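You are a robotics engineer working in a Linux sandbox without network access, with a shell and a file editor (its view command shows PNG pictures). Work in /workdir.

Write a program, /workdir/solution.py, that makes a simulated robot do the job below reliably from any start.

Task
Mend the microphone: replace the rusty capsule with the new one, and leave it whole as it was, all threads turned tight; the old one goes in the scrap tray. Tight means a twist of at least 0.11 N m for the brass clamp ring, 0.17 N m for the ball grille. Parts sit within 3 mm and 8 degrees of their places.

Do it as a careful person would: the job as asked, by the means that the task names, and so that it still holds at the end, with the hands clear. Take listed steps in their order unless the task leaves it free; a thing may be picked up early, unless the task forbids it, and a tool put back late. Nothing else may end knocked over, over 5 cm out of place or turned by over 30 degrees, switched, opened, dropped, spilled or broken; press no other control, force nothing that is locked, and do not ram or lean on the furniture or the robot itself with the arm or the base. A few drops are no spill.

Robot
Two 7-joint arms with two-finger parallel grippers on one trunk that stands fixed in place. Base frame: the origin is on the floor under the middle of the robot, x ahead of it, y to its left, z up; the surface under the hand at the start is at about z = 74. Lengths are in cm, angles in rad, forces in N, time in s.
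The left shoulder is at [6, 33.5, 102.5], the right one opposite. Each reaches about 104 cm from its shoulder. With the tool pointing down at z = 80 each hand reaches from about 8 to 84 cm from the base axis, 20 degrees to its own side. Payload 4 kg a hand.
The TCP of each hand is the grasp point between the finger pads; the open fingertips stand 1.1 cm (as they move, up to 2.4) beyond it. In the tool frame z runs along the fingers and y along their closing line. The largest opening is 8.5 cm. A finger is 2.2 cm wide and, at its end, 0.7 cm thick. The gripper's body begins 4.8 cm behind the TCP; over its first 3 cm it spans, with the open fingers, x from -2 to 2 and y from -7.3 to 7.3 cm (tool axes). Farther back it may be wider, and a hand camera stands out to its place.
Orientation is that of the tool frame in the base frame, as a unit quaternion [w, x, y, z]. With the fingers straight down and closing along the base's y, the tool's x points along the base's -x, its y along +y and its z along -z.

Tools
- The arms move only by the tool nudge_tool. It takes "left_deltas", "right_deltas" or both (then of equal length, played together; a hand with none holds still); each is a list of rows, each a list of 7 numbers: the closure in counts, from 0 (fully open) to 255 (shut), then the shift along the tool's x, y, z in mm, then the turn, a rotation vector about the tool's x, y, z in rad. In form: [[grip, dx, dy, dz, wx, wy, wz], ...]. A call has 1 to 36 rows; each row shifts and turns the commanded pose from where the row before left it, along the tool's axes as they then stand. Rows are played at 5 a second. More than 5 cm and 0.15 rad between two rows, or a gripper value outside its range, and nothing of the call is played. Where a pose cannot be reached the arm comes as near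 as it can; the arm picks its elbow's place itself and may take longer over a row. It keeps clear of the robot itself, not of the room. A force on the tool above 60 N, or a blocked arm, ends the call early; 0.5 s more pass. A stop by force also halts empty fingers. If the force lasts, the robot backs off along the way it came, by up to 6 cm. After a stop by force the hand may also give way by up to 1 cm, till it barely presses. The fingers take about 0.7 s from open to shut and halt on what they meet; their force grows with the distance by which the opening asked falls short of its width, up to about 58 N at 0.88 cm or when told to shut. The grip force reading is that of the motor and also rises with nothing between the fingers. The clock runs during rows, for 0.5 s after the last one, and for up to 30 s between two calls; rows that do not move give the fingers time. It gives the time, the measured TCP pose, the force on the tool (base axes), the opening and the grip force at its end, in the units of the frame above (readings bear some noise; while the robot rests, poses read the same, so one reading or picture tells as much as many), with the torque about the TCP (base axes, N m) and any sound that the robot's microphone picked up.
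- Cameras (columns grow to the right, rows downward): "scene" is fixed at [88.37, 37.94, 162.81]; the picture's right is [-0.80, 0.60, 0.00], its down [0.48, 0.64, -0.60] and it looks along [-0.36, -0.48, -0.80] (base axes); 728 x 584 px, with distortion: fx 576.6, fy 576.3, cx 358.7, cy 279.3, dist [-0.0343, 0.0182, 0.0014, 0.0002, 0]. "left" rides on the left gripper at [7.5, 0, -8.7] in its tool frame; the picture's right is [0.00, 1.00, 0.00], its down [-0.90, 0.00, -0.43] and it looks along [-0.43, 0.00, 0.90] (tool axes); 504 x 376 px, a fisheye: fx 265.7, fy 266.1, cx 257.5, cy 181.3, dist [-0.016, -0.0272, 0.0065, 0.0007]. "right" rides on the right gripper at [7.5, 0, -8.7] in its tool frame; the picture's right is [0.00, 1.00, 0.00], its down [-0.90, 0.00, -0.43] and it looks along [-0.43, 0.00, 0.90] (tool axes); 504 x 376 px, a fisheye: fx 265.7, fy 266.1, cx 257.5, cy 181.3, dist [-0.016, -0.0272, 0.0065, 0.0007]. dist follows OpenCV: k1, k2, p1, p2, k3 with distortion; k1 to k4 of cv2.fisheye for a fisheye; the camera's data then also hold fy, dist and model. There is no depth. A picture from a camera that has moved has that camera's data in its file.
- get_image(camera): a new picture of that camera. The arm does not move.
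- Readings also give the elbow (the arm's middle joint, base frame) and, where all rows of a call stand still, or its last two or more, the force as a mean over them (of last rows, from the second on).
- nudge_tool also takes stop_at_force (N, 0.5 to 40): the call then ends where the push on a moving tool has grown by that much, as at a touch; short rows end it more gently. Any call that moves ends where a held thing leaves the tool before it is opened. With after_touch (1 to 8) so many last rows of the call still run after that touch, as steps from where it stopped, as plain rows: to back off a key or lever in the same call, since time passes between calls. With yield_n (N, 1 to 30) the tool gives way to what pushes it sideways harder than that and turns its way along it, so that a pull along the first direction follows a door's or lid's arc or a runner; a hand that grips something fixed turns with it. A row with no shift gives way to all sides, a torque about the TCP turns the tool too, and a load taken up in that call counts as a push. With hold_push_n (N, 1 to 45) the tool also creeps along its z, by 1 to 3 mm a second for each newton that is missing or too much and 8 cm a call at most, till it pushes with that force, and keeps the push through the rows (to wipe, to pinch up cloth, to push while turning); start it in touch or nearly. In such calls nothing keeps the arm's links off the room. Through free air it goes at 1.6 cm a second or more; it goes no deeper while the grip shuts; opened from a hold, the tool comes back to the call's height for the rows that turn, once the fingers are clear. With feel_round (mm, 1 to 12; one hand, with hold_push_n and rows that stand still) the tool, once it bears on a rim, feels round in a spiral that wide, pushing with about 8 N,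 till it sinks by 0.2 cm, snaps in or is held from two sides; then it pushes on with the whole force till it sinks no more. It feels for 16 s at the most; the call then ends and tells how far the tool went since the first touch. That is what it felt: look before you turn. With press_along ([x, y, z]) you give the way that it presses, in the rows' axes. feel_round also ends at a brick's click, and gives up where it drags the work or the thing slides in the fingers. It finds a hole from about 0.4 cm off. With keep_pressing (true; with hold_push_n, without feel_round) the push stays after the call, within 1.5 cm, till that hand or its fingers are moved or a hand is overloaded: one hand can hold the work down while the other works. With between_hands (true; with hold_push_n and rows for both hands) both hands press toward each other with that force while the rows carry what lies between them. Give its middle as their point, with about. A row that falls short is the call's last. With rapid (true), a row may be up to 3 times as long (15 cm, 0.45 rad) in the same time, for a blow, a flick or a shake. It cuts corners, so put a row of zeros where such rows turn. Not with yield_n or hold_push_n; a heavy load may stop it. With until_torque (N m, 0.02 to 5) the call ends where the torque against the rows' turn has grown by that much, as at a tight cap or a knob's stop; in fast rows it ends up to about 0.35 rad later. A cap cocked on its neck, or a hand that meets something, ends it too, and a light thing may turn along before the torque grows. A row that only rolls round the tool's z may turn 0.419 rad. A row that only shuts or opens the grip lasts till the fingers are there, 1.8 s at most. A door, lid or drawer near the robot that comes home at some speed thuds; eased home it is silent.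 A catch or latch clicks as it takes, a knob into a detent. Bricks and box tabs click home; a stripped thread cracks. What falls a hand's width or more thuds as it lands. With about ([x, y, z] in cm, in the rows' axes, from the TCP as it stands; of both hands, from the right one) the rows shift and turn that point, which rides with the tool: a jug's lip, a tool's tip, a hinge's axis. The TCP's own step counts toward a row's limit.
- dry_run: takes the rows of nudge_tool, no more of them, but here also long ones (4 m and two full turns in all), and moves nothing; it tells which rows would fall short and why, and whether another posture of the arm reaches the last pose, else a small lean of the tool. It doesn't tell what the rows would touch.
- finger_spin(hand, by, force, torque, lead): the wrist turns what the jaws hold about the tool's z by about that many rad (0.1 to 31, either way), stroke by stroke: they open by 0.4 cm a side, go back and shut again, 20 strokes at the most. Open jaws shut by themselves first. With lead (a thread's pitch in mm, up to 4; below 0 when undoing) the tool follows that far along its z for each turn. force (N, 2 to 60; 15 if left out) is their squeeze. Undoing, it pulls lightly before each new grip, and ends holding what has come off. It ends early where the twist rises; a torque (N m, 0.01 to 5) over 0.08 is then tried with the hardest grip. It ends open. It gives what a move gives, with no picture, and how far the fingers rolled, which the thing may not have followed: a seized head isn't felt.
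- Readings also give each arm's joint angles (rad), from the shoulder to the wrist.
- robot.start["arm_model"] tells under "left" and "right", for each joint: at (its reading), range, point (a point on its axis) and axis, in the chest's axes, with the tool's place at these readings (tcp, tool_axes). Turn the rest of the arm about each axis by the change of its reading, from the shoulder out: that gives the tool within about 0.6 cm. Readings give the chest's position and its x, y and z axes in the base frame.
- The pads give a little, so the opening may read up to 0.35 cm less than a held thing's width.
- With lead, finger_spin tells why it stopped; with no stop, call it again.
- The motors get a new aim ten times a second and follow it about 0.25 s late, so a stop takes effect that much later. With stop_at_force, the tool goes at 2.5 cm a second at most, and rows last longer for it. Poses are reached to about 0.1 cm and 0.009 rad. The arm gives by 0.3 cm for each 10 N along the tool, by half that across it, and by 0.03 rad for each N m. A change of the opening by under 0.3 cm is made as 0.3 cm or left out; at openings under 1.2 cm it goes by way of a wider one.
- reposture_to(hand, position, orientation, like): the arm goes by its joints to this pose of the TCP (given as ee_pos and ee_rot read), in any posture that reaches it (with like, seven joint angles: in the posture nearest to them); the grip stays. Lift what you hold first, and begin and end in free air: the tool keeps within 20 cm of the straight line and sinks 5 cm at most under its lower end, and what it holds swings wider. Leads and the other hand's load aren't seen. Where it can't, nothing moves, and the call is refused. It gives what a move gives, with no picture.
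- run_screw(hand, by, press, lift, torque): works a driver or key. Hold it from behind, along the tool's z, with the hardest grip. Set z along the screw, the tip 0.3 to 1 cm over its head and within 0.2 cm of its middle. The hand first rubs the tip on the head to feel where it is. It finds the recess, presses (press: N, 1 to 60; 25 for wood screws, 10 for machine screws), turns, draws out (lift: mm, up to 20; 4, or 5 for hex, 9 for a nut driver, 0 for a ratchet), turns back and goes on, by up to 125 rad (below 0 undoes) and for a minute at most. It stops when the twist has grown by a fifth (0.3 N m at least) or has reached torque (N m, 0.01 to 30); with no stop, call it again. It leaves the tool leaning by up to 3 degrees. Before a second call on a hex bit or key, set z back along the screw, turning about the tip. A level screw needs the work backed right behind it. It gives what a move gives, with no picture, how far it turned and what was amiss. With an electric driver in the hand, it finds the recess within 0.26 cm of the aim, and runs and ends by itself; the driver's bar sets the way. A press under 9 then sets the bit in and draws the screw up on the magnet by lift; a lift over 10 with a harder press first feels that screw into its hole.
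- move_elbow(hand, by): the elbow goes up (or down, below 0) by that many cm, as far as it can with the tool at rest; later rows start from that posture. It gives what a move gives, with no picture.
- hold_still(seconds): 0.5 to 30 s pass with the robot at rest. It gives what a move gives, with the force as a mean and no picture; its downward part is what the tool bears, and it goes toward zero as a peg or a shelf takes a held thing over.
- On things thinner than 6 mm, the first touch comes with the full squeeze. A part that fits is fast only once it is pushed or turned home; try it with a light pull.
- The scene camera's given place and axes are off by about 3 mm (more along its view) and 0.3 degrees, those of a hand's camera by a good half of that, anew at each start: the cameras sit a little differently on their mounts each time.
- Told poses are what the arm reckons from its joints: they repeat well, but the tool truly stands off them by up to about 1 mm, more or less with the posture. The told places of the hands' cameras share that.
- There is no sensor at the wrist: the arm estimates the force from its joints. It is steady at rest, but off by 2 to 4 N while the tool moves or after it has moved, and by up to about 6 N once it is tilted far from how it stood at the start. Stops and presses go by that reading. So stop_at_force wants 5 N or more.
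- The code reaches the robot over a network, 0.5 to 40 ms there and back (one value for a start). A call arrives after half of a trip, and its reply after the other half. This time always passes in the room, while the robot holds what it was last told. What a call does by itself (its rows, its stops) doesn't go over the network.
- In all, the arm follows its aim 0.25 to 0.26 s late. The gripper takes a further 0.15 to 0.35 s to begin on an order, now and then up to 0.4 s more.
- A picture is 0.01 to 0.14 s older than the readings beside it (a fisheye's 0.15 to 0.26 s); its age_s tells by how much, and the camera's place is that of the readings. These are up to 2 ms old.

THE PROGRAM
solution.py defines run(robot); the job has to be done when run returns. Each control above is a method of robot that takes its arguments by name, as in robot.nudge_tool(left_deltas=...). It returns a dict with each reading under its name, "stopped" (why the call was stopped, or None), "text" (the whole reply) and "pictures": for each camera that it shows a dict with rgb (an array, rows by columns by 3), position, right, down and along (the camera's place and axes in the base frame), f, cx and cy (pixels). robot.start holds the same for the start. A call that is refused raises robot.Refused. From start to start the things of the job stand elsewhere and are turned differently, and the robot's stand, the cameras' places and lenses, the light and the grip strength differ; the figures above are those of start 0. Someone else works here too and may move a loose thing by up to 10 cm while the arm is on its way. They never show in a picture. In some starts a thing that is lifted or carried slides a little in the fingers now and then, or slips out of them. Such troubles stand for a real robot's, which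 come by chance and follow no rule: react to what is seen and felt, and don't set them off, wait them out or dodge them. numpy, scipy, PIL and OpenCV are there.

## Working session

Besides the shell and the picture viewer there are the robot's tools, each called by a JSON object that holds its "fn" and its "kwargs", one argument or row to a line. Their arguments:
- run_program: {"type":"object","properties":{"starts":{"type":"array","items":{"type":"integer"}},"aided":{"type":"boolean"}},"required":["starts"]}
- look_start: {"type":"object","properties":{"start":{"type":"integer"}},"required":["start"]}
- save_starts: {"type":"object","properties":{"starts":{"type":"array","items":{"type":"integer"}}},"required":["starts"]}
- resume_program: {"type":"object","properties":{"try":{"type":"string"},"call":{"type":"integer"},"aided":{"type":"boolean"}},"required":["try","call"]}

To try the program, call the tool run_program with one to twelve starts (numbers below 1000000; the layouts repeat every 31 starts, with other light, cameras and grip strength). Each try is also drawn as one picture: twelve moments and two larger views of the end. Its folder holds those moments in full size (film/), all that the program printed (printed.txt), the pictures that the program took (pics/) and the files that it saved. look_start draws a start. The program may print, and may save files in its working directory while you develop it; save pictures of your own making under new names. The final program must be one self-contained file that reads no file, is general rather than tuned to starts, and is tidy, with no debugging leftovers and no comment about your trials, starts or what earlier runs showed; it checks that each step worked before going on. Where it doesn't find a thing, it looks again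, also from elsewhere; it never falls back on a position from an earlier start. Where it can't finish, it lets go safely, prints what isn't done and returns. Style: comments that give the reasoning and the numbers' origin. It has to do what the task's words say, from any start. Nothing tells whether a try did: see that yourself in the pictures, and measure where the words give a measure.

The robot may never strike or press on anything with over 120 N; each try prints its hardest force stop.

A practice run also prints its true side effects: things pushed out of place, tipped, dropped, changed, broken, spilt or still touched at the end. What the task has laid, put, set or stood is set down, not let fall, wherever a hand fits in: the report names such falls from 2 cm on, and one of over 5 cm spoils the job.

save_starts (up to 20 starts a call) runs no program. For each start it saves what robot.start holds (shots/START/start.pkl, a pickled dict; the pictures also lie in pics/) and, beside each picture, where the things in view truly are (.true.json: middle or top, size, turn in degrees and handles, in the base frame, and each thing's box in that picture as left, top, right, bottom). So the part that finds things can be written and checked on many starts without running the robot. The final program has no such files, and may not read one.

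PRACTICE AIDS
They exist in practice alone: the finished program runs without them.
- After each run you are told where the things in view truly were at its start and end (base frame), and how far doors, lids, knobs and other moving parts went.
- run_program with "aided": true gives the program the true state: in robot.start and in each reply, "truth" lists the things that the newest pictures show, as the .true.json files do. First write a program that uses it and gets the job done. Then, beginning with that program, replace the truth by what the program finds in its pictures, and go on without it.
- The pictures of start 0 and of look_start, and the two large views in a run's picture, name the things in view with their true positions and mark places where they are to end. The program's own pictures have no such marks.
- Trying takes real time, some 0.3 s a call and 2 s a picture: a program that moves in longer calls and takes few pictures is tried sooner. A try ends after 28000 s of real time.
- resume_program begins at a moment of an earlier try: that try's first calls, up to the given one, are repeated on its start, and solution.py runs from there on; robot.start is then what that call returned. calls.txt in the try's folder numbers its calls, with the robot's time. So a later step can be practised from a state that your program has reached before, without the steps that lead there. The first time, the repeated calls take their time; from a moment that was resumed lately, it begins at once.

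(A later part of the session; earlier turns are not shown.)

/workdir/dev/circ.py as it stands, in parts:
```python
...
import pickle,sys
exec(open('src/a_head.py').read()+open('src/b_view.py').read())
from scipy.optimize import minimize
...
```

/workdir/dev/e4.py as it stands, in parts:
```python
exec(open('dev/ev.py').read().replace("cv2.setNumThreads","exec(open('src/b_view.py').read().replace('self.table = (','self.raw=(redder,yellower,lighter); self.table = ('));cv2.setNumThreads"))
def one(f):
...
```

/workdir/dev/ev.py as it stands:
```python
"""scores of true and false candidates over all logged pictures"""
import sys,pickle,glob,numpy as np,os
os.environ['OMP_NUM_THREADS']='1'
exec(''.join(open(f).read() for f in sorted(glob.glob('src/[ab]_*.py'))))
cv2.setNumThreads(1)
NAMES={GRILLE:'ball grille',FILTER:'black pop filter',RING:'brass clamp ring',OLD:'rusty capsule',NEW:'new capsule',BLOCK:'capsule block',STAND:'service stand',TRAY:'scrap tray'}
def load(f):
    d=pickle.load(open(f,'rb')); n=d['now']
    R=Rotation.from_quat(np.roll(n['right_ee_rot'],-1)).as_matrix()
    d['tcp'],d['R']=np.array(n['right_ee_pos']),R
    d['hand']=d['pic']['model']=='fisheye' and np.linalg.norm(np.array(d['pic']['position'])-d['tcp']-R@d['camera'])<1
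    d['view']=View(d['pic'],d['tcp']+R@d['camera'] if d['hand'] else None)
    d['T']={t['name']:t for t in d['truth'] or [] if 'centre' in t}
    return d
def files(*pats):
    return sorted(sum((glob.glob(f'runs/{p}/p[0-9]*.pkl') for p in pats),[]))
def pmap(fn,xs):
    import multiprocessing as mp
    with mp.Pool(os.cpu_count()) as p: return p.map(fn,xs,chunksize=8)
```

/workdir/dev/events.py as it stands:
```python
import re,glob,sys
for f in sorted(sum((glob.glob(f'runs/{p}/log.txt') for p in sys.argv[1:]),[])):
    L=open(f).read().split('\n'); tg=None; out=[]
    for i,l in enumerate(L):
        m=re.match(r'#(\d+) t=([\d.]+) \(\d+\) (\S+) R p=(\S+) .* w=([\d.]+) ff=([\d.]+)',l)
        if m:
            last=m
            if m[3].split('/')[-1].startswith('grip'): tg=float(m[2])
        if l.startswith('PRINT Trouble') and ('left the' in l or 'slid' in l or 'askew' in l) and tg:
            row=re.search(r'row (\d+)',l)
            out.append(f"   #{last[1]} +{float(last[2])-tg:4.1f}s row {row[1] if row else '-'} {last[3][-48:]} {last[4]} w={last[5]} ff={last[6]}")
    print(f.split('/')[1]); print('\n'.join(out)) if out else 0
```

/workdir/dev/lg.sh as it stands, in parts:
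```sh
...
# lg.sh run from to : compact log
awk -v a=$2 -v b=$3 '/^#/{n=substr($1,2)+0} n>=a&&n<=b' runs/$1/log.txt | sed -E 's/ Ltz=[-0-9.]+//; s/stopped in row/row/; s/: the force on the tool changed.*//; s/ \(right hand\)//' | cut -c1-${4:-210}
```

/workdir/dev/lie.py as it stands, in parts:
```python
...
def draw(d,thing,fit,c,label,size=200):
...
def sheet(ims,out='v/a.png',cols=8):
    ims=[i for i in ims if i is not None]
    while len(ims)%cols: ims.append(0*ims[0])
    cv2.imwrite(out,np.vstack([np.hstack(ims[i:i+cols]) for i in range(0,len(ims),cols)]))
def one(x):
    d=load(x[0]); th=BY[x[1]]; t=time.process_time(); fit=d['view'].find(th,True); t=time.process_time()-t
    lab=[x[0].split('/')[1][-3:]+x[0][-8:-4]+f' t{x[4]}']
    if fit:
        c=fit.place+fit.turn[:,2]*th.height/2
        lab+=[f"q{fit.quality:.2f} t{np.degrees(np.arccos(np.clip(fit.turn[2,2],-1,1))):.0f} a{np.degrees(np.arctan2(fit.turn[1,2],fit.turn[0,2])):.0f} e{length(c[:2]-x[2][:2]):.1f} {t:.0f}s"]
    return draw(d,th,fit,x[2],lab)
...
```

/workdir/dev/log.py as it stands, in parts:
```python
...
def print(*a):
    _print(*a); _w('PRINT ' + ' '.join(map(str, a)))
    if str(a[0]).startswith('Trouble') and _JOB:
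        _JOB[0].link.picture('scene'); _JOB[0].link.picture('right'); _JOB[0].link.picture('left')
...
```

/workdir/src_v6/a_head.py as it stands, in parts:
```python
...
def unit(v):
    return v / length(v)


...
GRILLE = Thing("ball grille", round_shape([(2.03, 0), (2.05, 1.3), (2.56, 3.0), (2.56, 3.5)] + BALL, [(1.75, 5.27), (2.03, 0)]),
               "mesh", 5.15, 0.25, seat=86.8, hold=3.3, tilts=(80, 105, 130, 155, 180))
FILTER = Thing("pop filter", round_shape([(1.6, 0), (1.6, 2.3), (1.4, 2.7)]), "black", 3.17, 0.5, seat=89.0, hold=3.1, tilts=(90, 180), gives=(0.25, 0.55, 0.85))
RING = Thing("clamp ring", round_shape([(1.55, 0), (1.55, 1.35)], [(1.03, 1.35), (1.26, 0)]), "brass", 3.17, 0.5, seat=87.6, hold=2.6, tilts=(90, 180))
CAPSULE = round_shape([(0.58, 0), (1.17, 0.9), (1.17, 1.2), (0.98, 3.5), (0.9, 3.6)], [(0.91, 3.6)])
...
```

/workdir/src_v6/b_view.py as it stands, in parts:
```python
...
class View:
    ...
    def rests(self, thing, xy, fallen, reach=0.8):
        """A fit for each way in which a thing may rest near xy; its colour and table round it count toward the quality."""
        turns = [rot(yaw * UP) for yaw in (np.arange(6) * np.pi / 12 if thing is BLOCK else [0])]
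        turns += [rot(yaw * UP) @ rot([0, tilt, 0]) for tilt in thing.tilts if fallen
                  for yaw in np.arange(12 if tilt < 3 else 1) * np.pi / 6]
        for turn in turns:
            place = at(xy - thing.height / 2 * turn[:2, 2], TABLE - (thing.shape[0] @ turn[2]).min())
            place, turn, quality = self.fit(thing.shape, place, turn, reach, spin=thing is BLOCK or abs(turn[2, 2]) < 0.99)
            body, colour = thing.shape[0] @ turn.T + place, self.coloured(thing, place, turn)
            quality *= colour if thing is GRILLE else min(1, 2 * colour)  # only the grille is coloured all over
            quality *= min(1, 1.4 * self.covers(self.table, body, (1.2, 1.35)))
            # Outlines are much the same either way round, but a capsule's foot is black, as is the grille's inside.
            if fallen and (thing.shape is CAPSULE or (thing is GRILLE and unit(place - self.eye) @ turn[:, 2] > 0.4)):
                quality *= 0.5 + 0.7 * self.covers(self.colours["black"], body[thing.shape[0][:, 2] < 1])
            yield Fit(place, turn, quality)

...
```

```bash
cd /workdir && cat > dev/fup.py <<'EOF'
exec(open('dev/lie.py').read().split("def one(x)")[0])
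ims={0:[],180:[]}
for f in files('044*','045*','046*'):
    d=pickle.load(open(f,'rb'))
    if 'pick_standing:filter' not in d['where'] and 'posture:filter' not in d['where']: continue
    d=load(f); t=d['T'].get(NAMES[FILTER])
    if not t or 10<t['tilt']<170 or d['view'].eye[2]>95: continue
    k=0 if t['tilt']<90 else 180
    v=d['view']; fits=[x for x in v.rests(FILTER,np.array(t['centre'][:2]),True,.5) if abs(x.turn[2,2])>.99]
    d['pic']=dict(d['pic'],rgb=np.clip(d['pic']['rgb'].astype(float)*3,0,255).astype(np.uint8))
    ims[k].append(draw(d,FILTER,None,t['centre'],[f[9:17][-3:]+f[-8:-4]+f' t{k}',' '.join(f'{x.quality:.2f}' for x in fits)],150))
print({k:len(v) for k,v in ims.items()})
sheet(ims[0][::max(1,len(ims[0])//20)][:20]+ims[180][::max(1,len(ims[180])//20)][:20],cols=10)
EOF
python3 dev/fup.py
```

```text
{0: 263, 180: 64}
```

View /workdir/v/a.png

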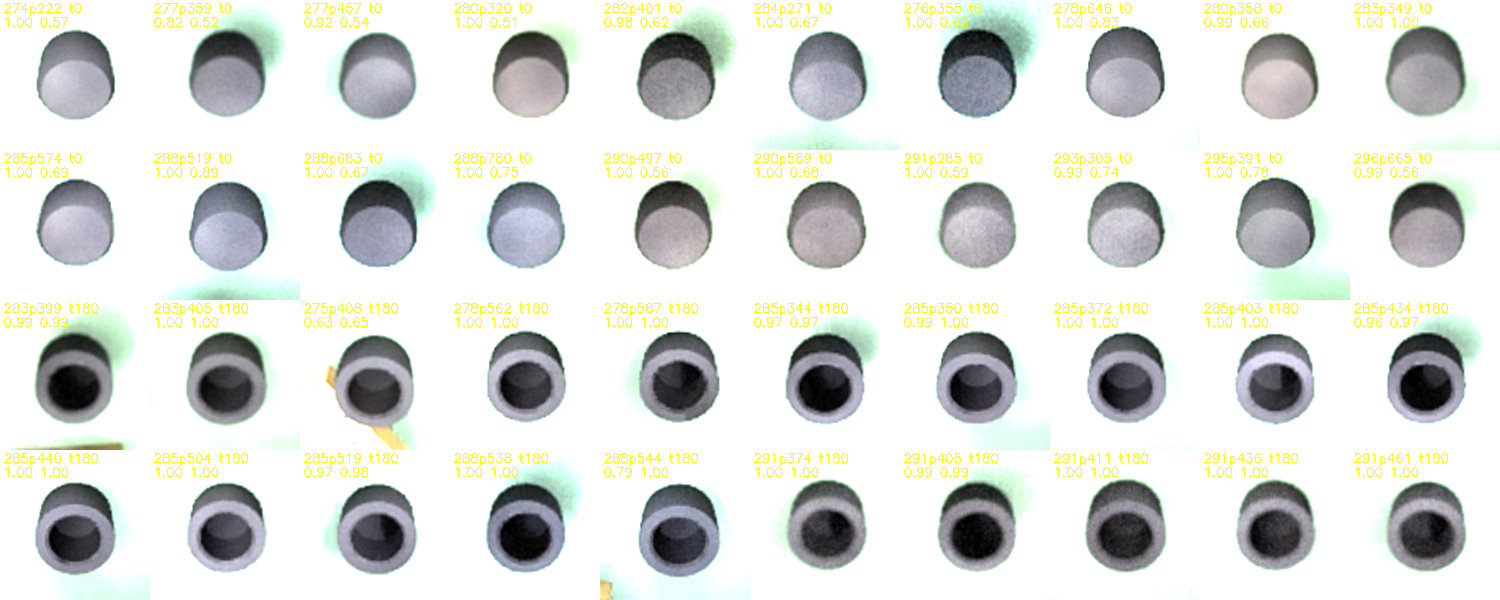

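```bash
cd /workdir && python3 - <<'EOF'
p='src/a_head.py'; s=open(p).read()
a='(1.6, 2.3), (1.4, 2.7)])'; assert a in s
s=s.replace(a,'(1.6, 2.3), (1.4, 2.7)], [(1.05, 0)])')
open(p,'w').write(s)
p='src/b_view.py'; s=open(p).read()
a='''            # Outlines are much the same either way round, but a capsule's foot is black, as is the grille's inside.
            if fallen and (thing.shape is CAPSULE or (thing is GRILLE and unit(place - self.eye) @ turn[:, 2] > 0.4)):'''
assert a in s
s=s.replace(a,'''            # Outlines are much the same either way round, but a capsule's foot is black, as is the inside of a cap.
            inside = thing in (GRILLE, FILTER) and unit(place - self.eye) @ turn[:, 2] > 0.4
            if fallen and (inside or thing.shape is CAPSULE):''')
open(p,'w').write(s)
EOF
cat > dev/fup2.py <<'EOF'
exec(open('dev/lie.py').read().split("def one(x)")[0])
def one(f):
    d=pickle.load(open(f,'rb'))
    if 'posture:filter' not in d['where']: return
    d=load(f); t=d['T'].get(NAMES[FILTER])
    if not t or t['centre'][2]>76: return
    return f,t['tilt'],t['yaw'],[x.quality for x in d['view'].rests(FILTER,np.array(t['centre'][:2]),True,1.2)]
R=[x for x in pmap(one,files('044*','045*','046*')) if x]
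i=0; out=[]
while i+2<len(R):
    n=[int(x[0][-7:-4]) for x in R[i:i+3]]
    if n[2]-n[0]!=4: i+=1; continue
    q=np.sum([x[3] for x in R[i:i+3]],0)/3; t=R[i][1]
    out.append((round(t/90),f"{R[i][0][5:]} t{t:.0f} up {q[0]:.2f} down {q[-1]:.2f} lying {q[1:-1].max():.2f} opp {q[1+(q[1:-1].argmax()+6)%12]:.2f}",q)); i+=3
for k,s,q in sorted(out,key=lambda x:x[0]):
    got=0 if q.argmax()==0 else 2 if q.argmax()==len(q)-1 else 1
    print('ok ' if got==k else 'BAD',s)
EOF
python3 dev/fup2.py | awk '{k=$1 $3; if ($1=="BAD" || c[k]++<9) print; n[$1]++} END{for(k in n) print k,n[k]}'
```

```text
ok  044_start274/p241.pkl t0 up 0.80 down 0.57 lying 0.53 opp 0.50
ok  044_start274/p265.pkl t0 up 1.00 down 0.56 lying 0.52 opp 0.50
ok  044_start274/p292.pkl t0 up 1.00 down 0.56 lying 0.51 opp 0.45
ok  044_start277/p359.pkl t0 up 0.93 down 0.49 lying 0.48 opp 0.48
ok  044_start277/p389.pkl t0 up 0.91 down 0.47 lying 0.49 opp 0.42
ok  044_start277/p419.pkl t0 up 0.92 down 0.49 lying 0.49 opp 0.44
ok  044_start277/p455.pkl t0 up 0.93 down 0.48 lying 0.49 opp 0.47
ok  044_start277/p485.pkl t0 up 0.91 down 0.48 lying 0.49 opp 0.46
ok  044_start280/p293.pkl t0 up 1.00 down 0.54 lying 0.53 opp 0.50
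ok  044_start276/p450.pkl t89 up 0.46 down 0.40 lying 0.81 opp 0.72
ok  044_start276/p467.pkl t89 up 0.42 down 0.40 lying 0.82 opp 0.75
ok  044_start276/p484.pkl t89 up 0.48 down 0.40 lying 0.84 opp 0.75
ok  044_start276/p501.pkl t89 up 0.49 down 0.43 lying 0.88 opp 0.79
ok  044_start276/p518.pkl t89 up 0.53 down 0.48 lying 0.95 opp 0.83
ok  044_start276/p535.pkl t89 up 0.56 down 0.46 lying 0.97 opp 0.84
ok  044_start276/p558.pkl t90 up 0.61 down 0.47 lying 0.94 opp 0.82
ok  044_start277/p324.pkl t90 up 0.48 down 0.38 lying 0.92 opp 0.71
ok  044_start279/p510.pkl t89 up 0.54 down 0.44 lying 0.82 opp 0.76
ok  044_start279/p527.pkl t89 up 0.55 down 0.45 lying 0.87 opp 0.81
ok  044_start279/p544.pkl t89 up 0.55 down 0.45 lying 0.92 opp 0.83
ok  044_start280/p224.pkl t90 up 0.47 down 0.35 lying 0.99 opp 0.86
ok  044_start282/p426.pkl t90 up 0.58 down 0.45 lying 0.82 opp 0.73
ok  044_start282/p443.pkl t90 up 0.61 down 0.49 lying 0.81 opp 0.71
ok  044_start282/p460.pkl t90 up 0.60 down 0.49 lying 0.81 opp 0.71
ok  044_start282/p477.pkl t90 up 0.57 down 0.49 lying 0.84 opp 0.73
ok  044_start282/p494.pkl t90 up 0.60 down 0.51 lying 0.83 opp 0.76
ok  044_start282/p511.pkl t90 up 0.58 down 0.49 lying 0.86 opp 0.75
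ok  044_start283/p399.pkl t180 up 1.00 down 1.13 lying 0.53 opp 0.51
ok  045_start275/p402.pkl t180 up 0.73 down 0.94 lying 0.52 opp 0.47
ok  045_start278/p558.pkl t180 up 1.00 down 1.17 lying 0.55 opp 0.51
ok  045_start278/p585.pkl t180 up 1.00 down 1.18 lying 0.54 opp 0.53
ok  046_start285/p344.pkl t180 up 0.99 down 1.18 lying 0.54 opp 0.51
ok  046_start285/p368.pkl t180 up 1.00 down 1.18 lying 0.55 opp 0.54
ok  046_start285/p401.pkl t180 up 0.98 down 1.17 lying 0.53 opp 0.50
ok  046_start285/p434.pkl t180 up 0.99 down 1.16 lying 0.53 opp 0.51
ok  046_start285/p500.pkl t180 up 0.99 down 1.18 lying 0.56 opp 0.55
ok 121
```

```bash
cd /workdir && python3 dev/events.py '02[5-9]*' '03[1248]*' '04[2-6]*' | grep -B1 "^   " | grep -v "^--" | grep -v "stand_up\|pick_lying" | awk '/^0/{n=$1;next}{print n,$0}' | cut -c1-150; ls -d runs/02[5-9]* runs/03[1248]* runs/04[2-6]* | wc -l
```

```text
025_start101    #220 + 7.4s row - nt:grille/screw_on:grille/lower_on:grille/travel [59.16,-3.97,96.2] w=5.11 ff=30.3
025_start103    #166 + 1.0s row - mount:filter/fetch:filter [62.24,-29.78,79.86] w=4.35 ff=0.0
027_start120    #60 + 7.5s row - remove:ring/take_off:ring [59.09,-8.87,92.88] w=2.4 ff=0.0
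028_start141    #134 + 1.6s row 2 mount:ring/fetch:ring [53.26,-32.05,79.63] w=2.25 ff=0.0
028_start148    #31 + 9.3s row - remove:grille/take_off:grille [68.98,-8.99,96.28] w=4.44 ff=0.2
028_start153    #176 + 2.3s row 3 mount:filter/lower_on:filter/travel [66.63,-26.31,86.4] w=2.76 ff=0.2
031_start219    #59 + 9.0s row - remove:ring/take_off:ring [63.97,1.01,95.3] w=2.56 ff=0.2
034_start214    #196 + 0.9s row - mount:grille/fetch:grille [70.46,-17.35,80.21] w=5.25 ff=0.3
034_start220    #168 + 0.9s row - mount:filter/fetch:filter [53.25,-34.05,80.08] w=2.86 ff=0.9
034_start231    #57 + 7.8s row - remove:ring/take_off:ring [58.92,6.04,92.87] w=2.48 ff=0.0
034_start235    #197 + 1.0s row 2 mount:filter/fetch:filter [65.33,-17.46,80.15] w=3.2 ff=1.4
034_start235    #201 + 5.5s row - recover:filter/park/travel [55.89,-12.0,97.62] w=2.82 ff=0.1
034_start241    #61 + 8.0s row - remove:ring/take_off:ring [69.17,-8.93,93.13] w=2.44 ff=0.0
038_start233    #61 + 9.7s row 5 remove:ring/park/travel [58.75,-6.13,96.97] w=2.28 ff=0.1
038_start233    #126 + 2.2s row 4 mount:ring/screw_on:ring/lower_on:ring/travel [54.4,-18.43,91.14] w=2.41 ff=0.0
038_start243    #127 + 1.5s row 1 mount:ring/screw_on:ring/lower_on:ring/travel [59.22,-32.77,79.8] w=2.43 ff=0.1
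042_start250    #128 + 1.1s row 2 mount:ring/fetch:ring [67.39,-31.94,79.64] w=0.0 ff=30.0
042_start251    #128 + 1.2s row 2 mount:ring/fetch:ring [66.41,-37.77,79.55] w=0.0 ff=31.8
042_start255    #110 + 3.5s row - mount:capsule/plug_in/lower_on:capsule/travel [59.02,-8.89,98.34] w=1.89 ff=40.2
042_start255    #169 +76.2s row 4 recover:capsule/park/set_down:capsule [53.2,-48.02,86.62] w=0.0 ff=30.3
042_start256    #179 + 3.0s row 8 mount:filter/lower_on:filter/travel [64.66,-21.63,97.68] w=2.62 ff=4.5
042_start256    #214 + 2.4s row 4 nt:grille/screw_on:grille/lower_on:grille/travel [53.14,-24.73,92.65] w=4.26 ff=0.0
042_start256    #230 + 0.9s row - mount:grille/fetch:grille [56.07,-31.25,80.34] w=4.52 ff=0.1
042_start257    #61 + 2.1s row - remove:ring/take_off:ring [69.08,-13.97,93.8] w=0.0 ff=24.9
042_start259    #132 + 1.1s row 2 mount:ring/fetch:ring [53.3,-32.54,79.68] w=0.0 ff=33.9
042_start259    #191 + 0.9s row 2 mount:filter/fetch:filter [66.41,-27.99,80.13] w=2.72 ff=0.0
042_start259    #207 + 0.8s row 1 mount:filter/fetch:filter [66.45,-28.02,78.33] w=2.77 ff=2.6
042_start259    #226 + 0.9s row 2 mount:filter/fetch:filter [66.81,-27.9,80.19] w=2.72 ff=0.2
042_start259    #243 + 0.7s row 2 mount:filter/fetch:filter [66.75,-27.85,79.9] w=3.19 ff=1.4
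043_start264    #176 +13.8s row - er:filter/park/set_down:filter/touch_down:filter [53.06,-18.0,76.7] w=3.72 ff=0.1
043_start264    #238 + 0.6s row 1 fetch:filter/pick_standing:filter/lift:filter [53.02,-40.18,78.32] w=2.8 ff=2.5
043_start266    #211 + 0.5s row 1 fetch:filter/pick_standing:filter/lift:filter [67.54,-26.33,78.37] w=2.8 ff=1.0
044_start274    #122 + 1.1s row 2 fetch:capsule/pick_standing:capsule/lift:capsule [59.65,-16.59,81.72] w=0.0 ff=36.3
044_start274    #251 + 0.9s row - er/fetch:filter/pick_standing:filter/lift:filter [61.55,-6.04,80.06] w=2.96 ff=0.3
044_start274    #278 + 0.7s row 1 er/fetch:filter/pick_standing:filter/lift:filter [66.78,-24.27,78.24] w=2.75 ff=1.7
044_start276    #378 + 2.4s row 5 mount:ring/screw_on:ring/lower_on:ring/travel [63.42,-12.46,93.69] w=2.11 ff=0.0
044_start277    #440 +12.6s row 10 recover:filter/park/travel [62.49,-13.04,97.62] w=3.2 ff=29.8
044_start278    #61 + 9.8s row 5 remove:ring/park/travel [58.7,-11.1,96.93] w=2.44 ff=0.1
044_start279    #428 + 1.2s row 2 unt:ring/fetch:ring/pick_standing:ring/lift:ring [52.96,-32.38,79.62] w=2.56 ff=0.3
044_start279    #634 + 1.1s row 2 le/fetch:grille/pick_standing:grille/lift:grille [66.04,-17.24,80.39] w=4.47 ff=0.6
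044_start280    #306 + 0.6s row 1 er/fetch:filter/pick_standing:filter/lift:filter [68.05,-32.96,78.4] w=2.75 ff=2.3
044_start281    #406 + 0.5s row 1 er/fetch:filter/pick_standing:filter/lift:filter [58.23,-27.49,78.47] w=2.85 ff=2.1
044_start282    #83 +21.8s row - crap:capsule/set_down:capsule/touch_down:capsule [61.55,16.57,80.51] w=0.0 ff=37.3
044_start282    #387 + 0.7s row 1 er/fetch:filter/pick_standing:filter/lift:filter [53.02,-33.94,78.36] w=2.86 ff=1.6
045_start277    #213 + 1.3s row 2 unt:ring/fetch:ring/pick_standing:ring/lift:ring [57.23,-31.95,79.71] w=2.41 ff=0.0
045_start278    #571 + 0.5s row 1 er/fetch:filter/pick_standing:filter/lift:filter [54.8,-33.3,78.33] w=2.81 ff=1.9
045_start278    #675 + 2.0s row - le/fetch:grille/pick_standing:grille/lift:grille [53.55,-22.87,80.91] w=3.87 ff=0.0
045_start279    #489 + 6.5s row 1 up:filter/park/set_down:filter/touch_down:filter [64.96,-36.26,96.71] w=2.73 ff=0.1
045_start279    #582 + 0.7s row 1 er/fetch:filter/pick_standing:filter/lift:filter [65.0,-35.98,78.16] w=2.79 ff=2.4
045_start281    #346 +15.9s row - up:filter/park/set_down:filter/touch_down:filter [62.22,-29.25,76.37] w=2.77 ff=0.2
045_start283    #331 + 0.8s row 1 er/fetch:filter/pick_standing:filter/lift:filter [56.67,-27.72,78.29] w=2.85 ff=1.3
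046_start285    #308 + 1.5s row - er/fetch:filter/pick_standing:filter/lift:filter [66.58,-34.03,80.18] w=2.81 ff=0.3
046_start285    #357 + 1.4s row 2 er/fetch:filter/pick_standing:filter/lift:filter [72.04,-33.56,80.17] w=1.78 ff=0.0
046_start286    #469 + 0.9s row - le/fetch:grille/pick_standing:grille/lift:grille [66.66,-31.38,80.29] w=4.64 ff=7.7
046_start288    #764 +12.0s row 1 recover:filter/free_spot/travel [69.04,-14.04,93.75] w=2.76 ff=1.7
046_start288    #799 +10.7s row 1 recover:filter/free_spot/travel [69.01,-14.09,93.79] w=2.67 ff=2.2
046_start290    #63 + 7.8s row - remove:ring/take_off:ring [59.12,-4.06,93.69] w=2.56 ff=0.1
046_start290    #279 + 2.2s row 4 mount:ring/screw_on:ring/lower_on:ring/travel [57.37,-15.38,91.13] w=2.48 ff=0.1
046_start290    #727 + 5.2s row - nt:grille/screw_on:grille/lower_on:grille/travel [59.12,-3.97,97.79] w=5.16 ff=33.4
046_start291    #269 + 0.6s row 1 er/fetch:filter/pick_standing:filter/lift:filter [54.0,-18.69,78.33] w=2.81 ff=2.2
046_start291    #418 + 0.6s row 1 er/fetch:filter/pick_standing:filter/lift:filter [54.71,-18.86,78.24] w=2.75 ff=1.9
046_start291    #445 + 0.6s row 1 er/fetch:filter/pick_standing:filter/lift:filter [54.76,-18.78,78.27] w=2.81 ff=1.8
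046_start291    #505 + 0.7s row 1 er/fetch:filter/pick_standing:filter/lift:filter [54.65,-18.81,78.22] w=2.81 ff=2.3
046_start292    #32 + 8.0s row - remove:grille/take_off:grille [63.97,-13.91,94.18] w=4.39 ff=0.1
046_start292    #81 +12.8s row 20 remove:ring/free_spot/travel [61.49,-29.23,96.98] w=2.44 ff=0.0
046_start293    #314 + 0.8s row 1 er/fetch:filter/pick_standing:filter/lift:filter [67.51,-25.47,78.26] w=2.79 ff=2.4
046_start295    #75 + 4.7s row - scrap:capsule/take_off:capsule [59.0,-4.01,93.38] w=1.96 ff=0.5
046_start295    #213 + 2.6s row 7 mount:ring/screw_on:ring/lower_on:ring/travel [66.75,-32.14,97.24] w=2.63 ff=0.0
046_start296    #587 + 0.7s row 1 er/fetch:filter/pick_standing:filter/lift:filter [56.54,-29.01,78.24] w=2.83 ff=1.7
046_start296    #596 +13.0s row - er:filter/park/set_down:filter/touch_down:filter [62.72,-26.01,76.77] w=2.71 ff=0.5
046_start296    #678 + 0.7s row 1 er/fetch:filter/pick_standing:filter/lift:filter [62.66,-26.03,78.26] w=2.83 ff=2.0
046_start296    #687 +14.3s row - er:filter/park/set_down:filter/touch_down:filter [63.0,-26.0,76.6] w=3.52 ff=0.0
148
```

```bash
cd /workdir && awk '/ball grille was let go/{f=1} f' runs/046_start286/log.txt | grep -E "descend|grip:grille|PRINT|POSTURE|L\[" | sed -E 's/mount:grille\///; s/ Lz=.*Ltz=[-0-9.]+//; s/stopped in row/row/; s/: the force on the tool changed[^T]*//; s/ \(right hand\)//; s/ tz=[-0-9.]+//' | cut -c1-220 | head -40
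```

```text
PRINT Trouble: the ball grille was let go.
#501 t=911.0 (9) recover:grille/straddle:grille/descend:grille R p=[59.07,-9.06,90.03] j7=-0.63 f=[-2.0,-0.5,1.4] w=7.2 ff=0.1
     POSTURE ball grille at [ 50.7 -17. ] [ 50.44 -16.02  79.45] q=0.62 tilt 155 az -87
#516 t=943.9 (15) fetch:grille/pick_lying:grille/descend:grille R p=[50.61,-17.36,77.87] j7=-1.91 f=[-0.1,0.6,2.5] w=7.2 ff=0.0 STOP row 15TRUTH L[37.4,-11.7,87.3]y92t0
PRINT Trouble: the fingers met something at the ball grille.
#520 t=946.9 (5) recover R p=[50.55,-17.43,77.91] j7=-1.91 f=[1.0,1.2,2.7] w=7.2 ff=0.0 TRUTH L[37.3,-11.7,87.3]y92t0
#521 t=948.0 (4) recover R p=[50.56,-17.45,77.92] j7=-1.91 f=[1.1,0.5,1.5] w=8.51 ff=0.0 TRUTH L[37.0,-11.7,87.3]y92t0
     POSTURE ball grille at [ 50.7 -17.3] [ 50.36 -15.96  79.45] q=0.63 tilt 155 az -87
#550 t=1005.6 (9) fetch:grille/pick_lying:grille/descend:grille R p=[50.33,-17.05,76.67] j7=-0.64 f=[1.1,-0.2,2.9] w=7.71 ff=0.0
#551 t=1007.5 (5) fetch:grille/pick_lying:grille/lift:grille/grip:grille R p=[50.32,-17.06,76.62] j7=-0.64 f=[1.1,-0.2,2.9] w=5.41 ff=14.7 TRUTH G[50.8,-17.0,77.1]y-117t159
PRINT Trouble: the ball grille wasn't gripped.
     POSTURE ball grille at [ 51.2 -17.8] [ 51.3  -16.31  79.45] q=0.59 tilt 155 az -119
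#583 t=1067.0 (9) fetch:grille/pick_lying:grille/descend:grille R p=[50.69,-17.24,76.61] j7=-1.14 f=[0.0,-0.3,1.6] w=7.71 ff=0.0
#584 t=1068.3 (3) fetch:grille/pick_lying:grille/lift:grille/grip:grille R p=[50.72,-17.26,76.63] j7=-1.14 f=[0.0,0.9,1.3] w=5.12 ff=3.9 TRUTH G[51.0,-17.3,76.9]y-116t165
PRINT Trouble: the ball grille wasn't gripped.
     POSTURE ball grille at [ 51.5 -17.8] [ 51.39 -16.42  79.45] q=0.51 tilt 155 az -99
#614 t=1128.4 (8) fetch:grille/pick_lying:grille/descend:grille R p=[51.25,-17.5,76.68] j7=-0.87 f=[-0.4,0.5,1.6] w=7.68 ff=0.0
#615 t=1129.5 (3) fetch:grille/pick_lying:grille/lift:grille/grip:grille R p=[51.26,-17.5,76.69] j7=-0.87 f=[-0.8,0.6,1.5] w=5.2 ff=16.6 TRUTH G[51.1,-17.4,76.9]y-115t166
PRINT Trouble: the ball grille wasn't gripped.
     POSTURE ball grille at [ 50.9 -17.8] [ 50.24 -16.35  79.45] q=0.61 tilt 155 az -73
#645 t=1186.0 (9) fetch:grille/pick_lying:grille/descend:grille R p=[50.56,-17.38,76.69] j7=-0.55 f=[-1.1,1.3,2.5] w=7.71 ff=0.0
#646 t=1187.7 (4) fetch:grille/pick_lying:grille/lift:grille/grip:grille R p=[50.56,-17.38,76.69] j7=-0.55 f=[-1.2,1.3,2.6] w=5.28 ff=16.3 TRUTH G[50.8,-17.3,76.8]y-117t164
PRINT Trouble: the ball grille wasn't gripped.
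     POSTURE ball grille at [ 51.5 -17.8] [ 51.42 -16.44  79.45] q=0.52 tilt 155 az -97
#676 t=1245.2 (9) fetch:grille/pick_lying:grille/descend:grille R p=[51.35,-17.46,76.64] j7=-0.90 f=[0.8,0.2,2.4] w=7.71 ff=0.0
#677 t=1246.5 (4) fetch:grille/pick_lying:grille/lift:grille/grip:grille R p=[51.34,-17.47,76.76] j7=-0.90 f=[0.0,-0.4,4.5] w=5.2 ff=19.0 TRUTH G[51.1,-17.4,76.9]y-115t166
PRINT Trouble: the ball grille wasn't gripped.
     POSTURE ball grille at [ 51.4 -17.7] [ 51.43 -16.34  79.45] q=0.59 tilt 155 az -124
#709 t=1307.4 (11) fetch:grille/pick_lying:grille/descend:grille R p=[50.57,-17.5,76.67] j7=-0.04 f=[-0.5,-0.2,3.4] w=7.2 ff=0.1
#710 t=1309.2 (6) fetch:grille/pick_lying:grille/lift:grille/grip:grille R p=[50.57,-17.51,76.69] j7=-0.04 f=[-0.4,-0.2,3.6] w=5.2 ff=30.4 TRUTH G[50.8,-17.0,76.8]y-118t161
#719 t=1330.8 (10) fetch:grille/stand_up:grille/descend:grille R p=[67.28,-38.17,76.85] j7=0.77 f=[1.5,-2.7,0.4] w=7.2 ff=0.1
#720 t=1332.7 (6) fetch:grille/stand_up:grille/lift:grille/grip:grille R p=[67.28,-38.18,76.85] j7=0.77 f=[1.6,-2.7,0.4] w=5.2 ff=26.5 TRUTH G[67.2,-38.7,76.8]y81t163
PRINT Trouble: the ball grille had fallen over.
     POSTURE ball grille at [55.2 -1.9] none
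     POSTURE ball grille at [ 66.9 -38.6] [ 66.84 -38.58  74.  ] q=0.33 
PRINT Trouble: the ball grille isn't where it was.
PRINT real 5506 s, cpu 65 s
```

```bash
cd /workdir; ls; cat mk.sh; wc -l src/*; cat src/a_head.py src/b_view.py
```

```text
__pycache__
dev
keep
mk.sh
pics
runs
shots
solution.py
src
src_v0
src_v1
src_v2
src_v3
src_v4
src_v5
src_v6
start0
v
#!/bin/bash
# mk.sh [extra dev files]: builds solution.py from src/
cat src/[a-z]_*.py "$@" > solution.py; python3 -m py_compile solution.py
   82 src/a_head.py
  208 src/b_view.py
  159 src/c_arm.py
  692 src/d_job.py
 1141 total
"""Replace the capsule of a vocal microphone that stands in a service stand.

The handle sits loose in its stand, so the left hand holds it from the side while the right hand
works from above: grille, pop filter and clamp ring come off and are parked on the table, the rusty
capsule goes to the scrap tray, the new one is pushed home, and the parts go back in reverse order.
Lengths are in cm and in the base frame, angles in rad, forces in N, twists in N m.
"""
import time
from collections import namedtuple

import cv2
import numpy as np
from scipy.spatial.transform import Rotation

TABLE = 74.0
UP = np.array([0.0, 0.0, 1.0])


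def rot(vector):
    return Rotation.from_rotvec(vector).as_matrix()


def rotvec(matrix):
    return Rotation.from_matrix(matrix).as_rotvec()


def at(xy, z):
    return np.array([xy[0], xy[1], z], float)


def length(v):
    return float(np.linalg.norm(v))


def unit(v):
    return v / length(v)


# A shape is a list of point sets: first its body, of which the silhouette shows, then sharp circles
# on its top or under its foot. Heights count from its foot. All sizes were measured in the hand cameras' pictures.
def round_shape(outline, circles=()):
    a = np.linspace(0, 2 * np.pi, 48, endpoint=False)
    return [np.vstack([np.c_[r * np.cos(a), r * np.sin(a), 0 * a + h] for r, h in rings])
            for rings in [outline] + [[circle] for circle in circles]]


def box_shape(x, y, z):
    return [np.array([[i * x, j * y, k * z] for i in (-0.5, 0.5) for j in (-0.5, 0.5) for k in (0, 1)])]


# A thing is found by its colour, the width of its patch in a plan of the table, and the least score
# that tells it from look-alikes. A part also has its seat (the height of its foot on the microphone)
# and its hold, the height of the TCP over its foot. The fingertips reach 2.4 cm beyond the TCP, so
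# these holds keep them 0.2 cm over the ring's foot and the capsule's flange, and 0.7 cm over the foot
# of the filter, which sits on a ring of its own width.
class Thing:
    def __init__(self, name, shape, colour, width, least, seat=None, hold=None, tilts=(), gives=(0,)):
        self.name, self.shape, self.colour, self.width, self.least = name, shape, colour, width, least
        self.seat, self.hold, self.height = seat, hold, shape[0][:, 2].max()
        self.tilts = np.radians(tilts)  # at which it can come to rest after a fall
        # Foam gives way, and the fingers follow it step by step: squashed flat, it would catch on the capsule.
        self.gives = gives


BALL = [(2.5 * np.cos(a), 3.25 + 2.5 * np.sin(a)) for a in np.radians([-45, -25, 25, 45, 65, 85])]
GRILLE = Thing("ball grille", round_shape([(2.03, 0), (2.05, 1.3), (2.56, 3.0), (2.56, 3.5)] + BALL, [(1.75, 5.27), (2.03, 0)]),
               "mesh", 5.15, 0.25, seat=86.8, hold=3.3, tilts=(80, 105, 130, 155, 180))
FILTER = Thing("pop filter", round_shape([(1.6, 0), (1.6, 2.3), (1.4, 2.7)], [(1.05, 0)]), "black", 3.17, 0.5, seat=89.0, hold=3.1, tilts=(90, 180), gives=(0.25, 0.55, 0.85))
RING = Thing("clamp ring", round_shape([(1.55, 0), (1.55, 1.35)], [(1.03, 1.35), (1.26, 0)]), "brass", 3.17, 0.5, seat=87.6, hold=2.6, tilts=(90, 180))
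CAPSULE = round_shape([(0.58, 0), (1.17, 0.9), (1.17, 1.2), (0.98, 3.5), (0.9, 3.6)], [(0.91, 3.6)])
OLD = Thing("rusty capsule", CAPSULE, "rust", 1.96, 0.33, seat=87.5, hold=3.85, tilts=(95,))
NEW = Thing("new capsule", CAPSULE, "trim", 1.96, 0.2, seat=87.5, hold=3.85, tilts=(95,))
# The bare top of the handle: two threaded steps and the capsule's socket.
NECK = Thing("neck", round_shape([(1.88, 0), (1.88, 0.6), (1.77, 1.35), (1.28, 2.2)], [(0.7, 2.2), (1.28, 2.2), (1.77, 1.35)]),
             None, 3.76, None, seat=86.2)
STAND = Thing("stand", round_shape([(5.96, 0), (5.96, 1.4), (5.76, 1.6)]), "black", 10.0, 0.4)  # its foot plate
BLOCK = Thing("wooden block", box_shape(6.0, 6.0, 1.8), "wood", 6.0, 0.4)
TRAY = Thing("scrap tray", box_shape(12.7, 8.7, 2.5), "red", 10.0, 0.6)
IN_BLOCK = TABLE + 0.9  # the foot of the new capsule as it waits in the block
TRAY_FLOOR = TABLE + 0.4


# ---------------------------------------------------------------------------------------- seeing

CELL = 0.25  # side of a cell in the plans of the table
PLAN = np.stack(np.meshgrid(np.arange(30, 100, CELL), np.arange(-65, 55, CELL), indexing="ij"), -1)

# Where a shape was found, how it is turned, and what share of its lines lie on edges in the picture.
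Fit = namedtuple("Fit", "place turn quality")


def disc(radius):
    n = int(radius / CELL)
    return (np.hypot(*np.mgrid[-n:n + 1, -n:n + 1]) <= radius / CELL).astype(np.float32)


def share(mask, outer, inner=0.0):
    """For each cell of a plan, the share of the disc or annulus round it that the mask covers."""
    whole, hole = disc(outer), disc(inner) * (inner > 0)
    total = [cv2.filter2D(mask.astype(np.float32), -1, k, borderType=cv2.BORDER_CONSTANT)
             for k in (whole, hole)]
    return (total[0] - total[1]) / (whole.sum() - hole.sum())


def sample(image, pixels):
    pixels = pixels.astype(np.float32)
    return cv2.remap(np.asarray(image, np.float32), pixels[..., 0], pixels[..., 1], cv2.INTER_LINEAR)


class View:
    """A picture with its camera. Things are told from the green table top by their colour."""

    def __init__(self, picture, eye=None):
        self.picture = picture
        self.eye = np.array(picture["position"] if eye is None else eye, float)
        self.axes = np.array([picture["right"], picture["down"], picture["along"]], float)
        rgb = cv2.GaussianBlur(picture["rgb"].astype(np.float32), (0, 0), 0.7)
        # After a square root, the grain is about as strong in dark as in light places.
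        down, right = np.gradient(np.sqrt(rgb), axis=(0, 1))
        self.slopes = np.dstack([np.sum(a * b, 2) for a, b in ((right, right), (right, down), (down, down))])
        # Ratios of the channels hold in shadow; the offset keeps the grain of black things small.
        log = np.log(rgb + 12)
        colour = np.dstack([log[..., 0] - log[..., 1], log[..., 1] - log[..., 2], log.mean(2)])
        seen = self.plan(colour)[::4, ::4].reshape(-1, 3)
        green = seen[(seen[:, 0] < -0.12) & (seen[:, 1] > -0.05)]
        # Each picture has its own cast and exposure, so all colours count from the table's.
        table = np.median(green, 0) if len(green) > 50 else np.array([-0.3, 0.15, 4.9])
        redder, yellower, lighter = np.moveaxis(colour - table, 2, 0)
        self.table = (np.abs(redder) < 0.16) & (np.abs(yellower) < 0.14) & (lighter > -0.85)
        self.colours = {name: mask & ~self.table for name, mask in dict(
            black=(lighter < -0.45) & (redder < 0.55) & (yellower < 0.15),
            red=(redder > 0.7) & (yellower < 0.25),
            wood=(redder > 0.15) & (redder < 0.9) & (yellower > -0.03) & (lighter > -0.5),
            brass=yellower > 0.15,
            trim=(yellower > 0.27) & (lighter > -0.25),
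            rust=(redder > 0.4) & (yellower > 0.1)).items()}
        # The new capsule's trim is its gold top and a narrow blue band.
        self.colours["trim"] |= cv2.dilate((yellower < -0.36).astype(np.uint8), np.ones((9, 9))) > 0
        # The grille's mesh is grey, and has steep slopes in all directions; an edge has them in one.
        xx, xy, yy, tint = np.moveaxis(cv2.GaussianBlur(np.dstack([self.slopes, yellower]), (0, 0), 2.5), 2, 0)
        self.colours["mesh"] = ((xx + yy) / 2 - np.hypot((xx - yy) / 2, xy) > 0.2 ** 2) & (tint < 0.02) & (redder < 0.55)

    def project(self, points):
        x, y, z = np.moveaxis((points - self.eye) @ self.axes.T, -1, 0)
        k = self.picture["dist"]
        if self.picture["model"] == "fisheye":
            r = np.hypot(x, y) + 1e-9
            t = np.arctan2(r, z)
            s = t * np.polyval([k[3], k[2], k[1], k[0], 1], t * t) / r
            u, v, valid = x * s, y * s, t < 1.05  # beyond this angle the lens shows black
        else:
            valid = z > 1
            x, y = x / np.maximum(z, 1), y / np.maximum(z, 1)
            q = x * x + y * y
            s = np.polyval([k[4], k[1], k[0], 1], q)
            u = x * s + 2 * k[2] * x * y + k[3] * (q + 2 * x * x)
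            v = y * s + k[2] * (q + 2 * y * y) + 2 * k[3] * x * y
        pixels = np.stack([self.picture["f"] * u + self.picture["cx"],
                           self.picture["fy"] * v + self.picture["cy"]], -1)
        return np.where(valid[..., None], pixels, -1e4)

    def plan(self, image, z=TABLE):
        """The image as it would look from straight above, if all it shows lay at height z."""
        return sample(image, self.project(np.dstack([PLAN, np.full(PLAN.shape[:2], z)])))

    def contour(self, points, count):
        """Evenly spaced points on the silhouette of a convex body, with pixels and outward normals."""
        rays = points - self.eye
        along = unit(rays.mean(0))
        across = unit(np.cross(self.axes[1], along))
        flat = np.c_[rays @ across, rays @ np.cross(along, across)] / (rays @ along)[:, None]
        hull = cv2.convexHull((1000 * flat).astype(np.float32), returnPoints=False).ravel()
        hull = np.r_[hull, hull[0]]
        way = np.r_[0, np.cumsum(np.linalg.norm(np.diff(flat[hull], axis=0), axis=1))]
        stops = (np.arange(count) + 0.5) / count * way[-1]
        rim, ahead, behind = (np.stack([np.interp((stops + d * way[-1]) % way[-1], way, c)
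                                        for c in points[hull].T], -1) for d in (0, 0.004, -0.004))
        pixels = self.project(rim)
        normals = (self.project(ahead) - self.project(behind))[:, ::-1] * [1, -1]
        normals /= np.linalg.norm(normals, axis=1, keepdims=True) + 1e-9
        return rim, pixels, normals * np.sign(np.sum(normals * (pixels - pixels.mean(0))))

    def lines(self, shape, place, turn):
        """Points along the lines of a shape that show, with pixels, normals and whether they are on its silhouette."""
        facing = unit(self.eye - place) @ turn[:, 2]  # a circle seen nearly edge-on would match any straight line
        lines = [self.contour(points @ turn.T + place, 36 if i else 72) for i, points in enumerate(shape)
                 if i == 0 or (facing if points[:, 2].any() else -facing) > 0.4]
        rim, pixels, normals = (np.vstack(values) for values in zip(*lines))
        return rim, pixels, normals, np.arange(len(rim)) < 72

    def edge(self, pixels, normals, outer):
        """How steep the picture is along the normals, and how well (0 to 1) that fits a thing's edge.

        The grain makes slopes of up to 0.2, a clear edge 0.7 or more. A slope across the normal is
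        a sign of texture, and a silhouette counts in full only where the table begins.
        """
        xx, xy, yy = np.moveaxis(sample(self.slopes, pixels), -1, 0)
        x, y = normals[:, :1], normals[:, 1:]
        square = np.clip(x * x * xx + 2 * x * y * xy + y * y * yy, 0, xx + yy)
        along, across = np.sqrt(square), np.sqrt(xx + yy - square)
        begins = sample(self.table, pixels + 2.5 * normals[:, None]) - sample(self.table, pixels - 2.5 * normals[:, None])
        return along, np.clip((along - across - 0.15) / 0.5, 0, 1) * np.where(outer[:, None] & (begins < 0.4), 0.4, 1)

    def fit(self, shape, place, turn=np.eye(3), reach=0.8, spin=False, lift=False):
        """Slide a shape sideways till its lines lie on edges; if asked, also spin it about the vertical or lift it."""
        place = np.array(place, float)
        scale = self.picture["f"] / length(place + turn @ shape[0].mean(0) - self.eye)  # pixels a cm
        rim, pixels, normals, outer = self.lines(shape, place, turn)
        if pixels.min() < -1e3:
            return Fit(place, turn, 0.0)
        # First the best of all shifts within reach, so that a texture or a neighbour can't mislead.
        grid = np.linspace(-reach, reach, 2 * int(np.clip(reach * scale / 1.2, 2, 20)) + 1)
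        shifts = np.stack(np.meshgrid(grid, grid), -1).reshape(-1, 2)
        motion = np.stack([self.project(rim + move) - pixels for move in 0.1 * np.eye(3)[:2]], 1) / 0.1
        votes = self.edge(pixels[:, None] + shifts @ motion, normals, outer)[1].sum(0)
        place += at(shifts[votes.argmax()], 0)
        # Then least squares on the edges nearby, with ever less weight for stray ones.
        steps = np.arange(-5, 5.1, 0.5)
        for width in ([4.0, 3.0, 3.0] if spin or lift else []) + [2.0, 1.4, 1.0, 1.0]:
            rim, pixels, normals, outer = self.lines(shape, place, turn)
            slope, weights = self.edge(pixels[:, None] + steps[:, None] * normals[:, None], normals, outer)
            before, slope, after = slope[:, :-2], slope[:, 1:-1], slope[:, 2:]
            weights = weights[:, 1:-1] * ((slope > before) & (slope >= after))
            offsets = steps[1:-1] + 0.25 * np.clip((after - before) / (2 * slope - before - after + 1e-9), -1, 1)
            near = weights / (1 + (offsets / width) ** 2) ** 2
            offset, weight = offsets[np.arange(len(rim)), near.argmax(1)], near.max(1)
            moves = [[1, 0, 0], [0, 1, 0], UP * lift, np.cross(UP, rim - place) * spin]
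            rates = np.stack([np.sum((self.project(rim + 0.01 * np.array(move)) - pixels) * normals, 1) / 0.01
                              for move in moves], 1)
            normal = rates.T @ (weight[:, None] * rates) + 0.01 * scale ** 2 * np.eye(4)
            step = np.linalg.solve(normal, rates.T @ (weight * offset))
            place, turn = place + step[:3], rot(step[3] * UP) @ turn
        return Fit(place, turn, float((weights * (np.abs(offsets) < 1.3)).max(1).mean()))

    def covers(self, mask, points, sizes=(0.2, 0.45, 0.6, 0.7, 0.8, 0.9)):
        """The share that the mask covers of copies of a body's silhouette in these relative sizes."""
        _, pixels, _ = self.contour(points, 24)
        return float(sample(mask, pixels.mean(0) + np.multiply.outer(sizes, pixels - pixels.mean(0))).mean())

    def coloured(self, thing, place, turn=np.eye(3)):
        """The share of a thing's silhouette at that place that has its colour."""
        return self.covers(self.colours[thing.colour], thing.shape[0] @ turn.T + place)

    def spots(self, colour, radius, z, count=4):
        """The likeliest middles of patches of that colour and size, with table round them."""
        score = share(self.plan(self.colours[colour], z), radius)
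        score *= share(self.plan(self.table, z), 1.5 * radius + 1.7, 1.5 * radius + 0.7)
        found = []
        while len(found) < count and score.max() > 0.12:
            found.append(PLAN[np.unravel_index(score.argmax(), score.shape)])
            score[np.linalg.norm(PLAN - found[-1], axis=2) < 2 * radius + 1] = 0
        return found

    def find_tray(self):
        """The rectangle round a red patch of the tray's size; its walls add up to 2 cm, and the fingers may hide a part."""
        red = (self.plan(self.colours["red"], TABLE + TRAY.height / 2) > 0.5).astype(np.uint8)
        for patch in cv2.findContours(red.T.copy(), cv2.RETR_EXTERNAL, cv2.CHAIN_APPROX_SIMPLE)[0]:
            middle, sides, degrees = cv2.minAreaRect(patch)
            filled = cv2.contourArea(patch) / max(1, np.prod(sides))
            if np.abs(CELL * np.sort(sides) - (9.7, 13.7)).max() < 1.8 and filled > TRAY.least:
                yaw = np.radians(degrees + 90 * (sides[0] < sides[1]))
                return Fit(at(PLAN[0, 0] + CELL * np.array(middle), TABLE), rot(yaw * UP), filled)
        return None

    def rests(self, thing, xy, fallen, reach=0.8):
        """A fit for each way in which a thing may rest near xy; its colour and table round it count toward the quality."""
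        turns = [rot(yaw * UP) for yaw in (np.arange(6) * np.pi / 12 if thing is BLOCK else [0])]
        turns += [rot(yaw * UP) @ rot([0, tilt, 0]) for tilt in thing.tilts if fallen
                  for yaw in np.arange(12 if tilt < 3 else 1) * np.pi / 6]
        for turn in turns:
            place = at(xy - thing.height / 2 * turn[:2, 2], TABLE - (thing.shape[0] @ turn[2]).min())
            place, turn, quality = self.fit(thing.shape, place, turn, reach, spin=thing is BLOCK or abs(turn[2, 2]) < 0.99)
            body, colour = thing.shape[0] @ turn.T + place, self.coloured(thing, place, turn)
            quality *= colour if thing is GRILLE else min(1, 2 * colour)  # only the grille is coloured all over
            quality *= min(1, 1.4 * self.covers(self.table, body, (1.2, 1.35)))
            # Outlines are much the same either way round, but a capsule's foot is black, as is the inside of a cap.
            inside = thing in (GRILLE, FILTER) and unit(place - self.eye) @ turn[:, 2] > 0.4
            if fallen and (inside or thing.shape is CAPSULE):
                quality *= 0.5 + 0.7 * self.covers(self.colours["black"], body[thing.shape[0][:, 2] < 1])
            yield Fit(place, turn, quality)

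    def find(self, thing, fallen=False, others=()):
        """The best fit of a thing on the table, or None. Others are the middles of things that it isn't."""
        if thing is TRAY:
            return self.find_tray()
        z = TABLE + thing.height / 2
        fits = [fit for xy in self.spots(thing.colour, thing.width / 2, z)
                if all(length(np.cross(other - self.eye, unit(at(xy, z) - self.eye))) > 1.5 for other in others)
                for fit in self.rests(thing, xy, fallen, 1 + thing.width / 8) if fit.quality > thing.least]
        return max(fits, key=lambda fit: fit.quality, default=None)
```

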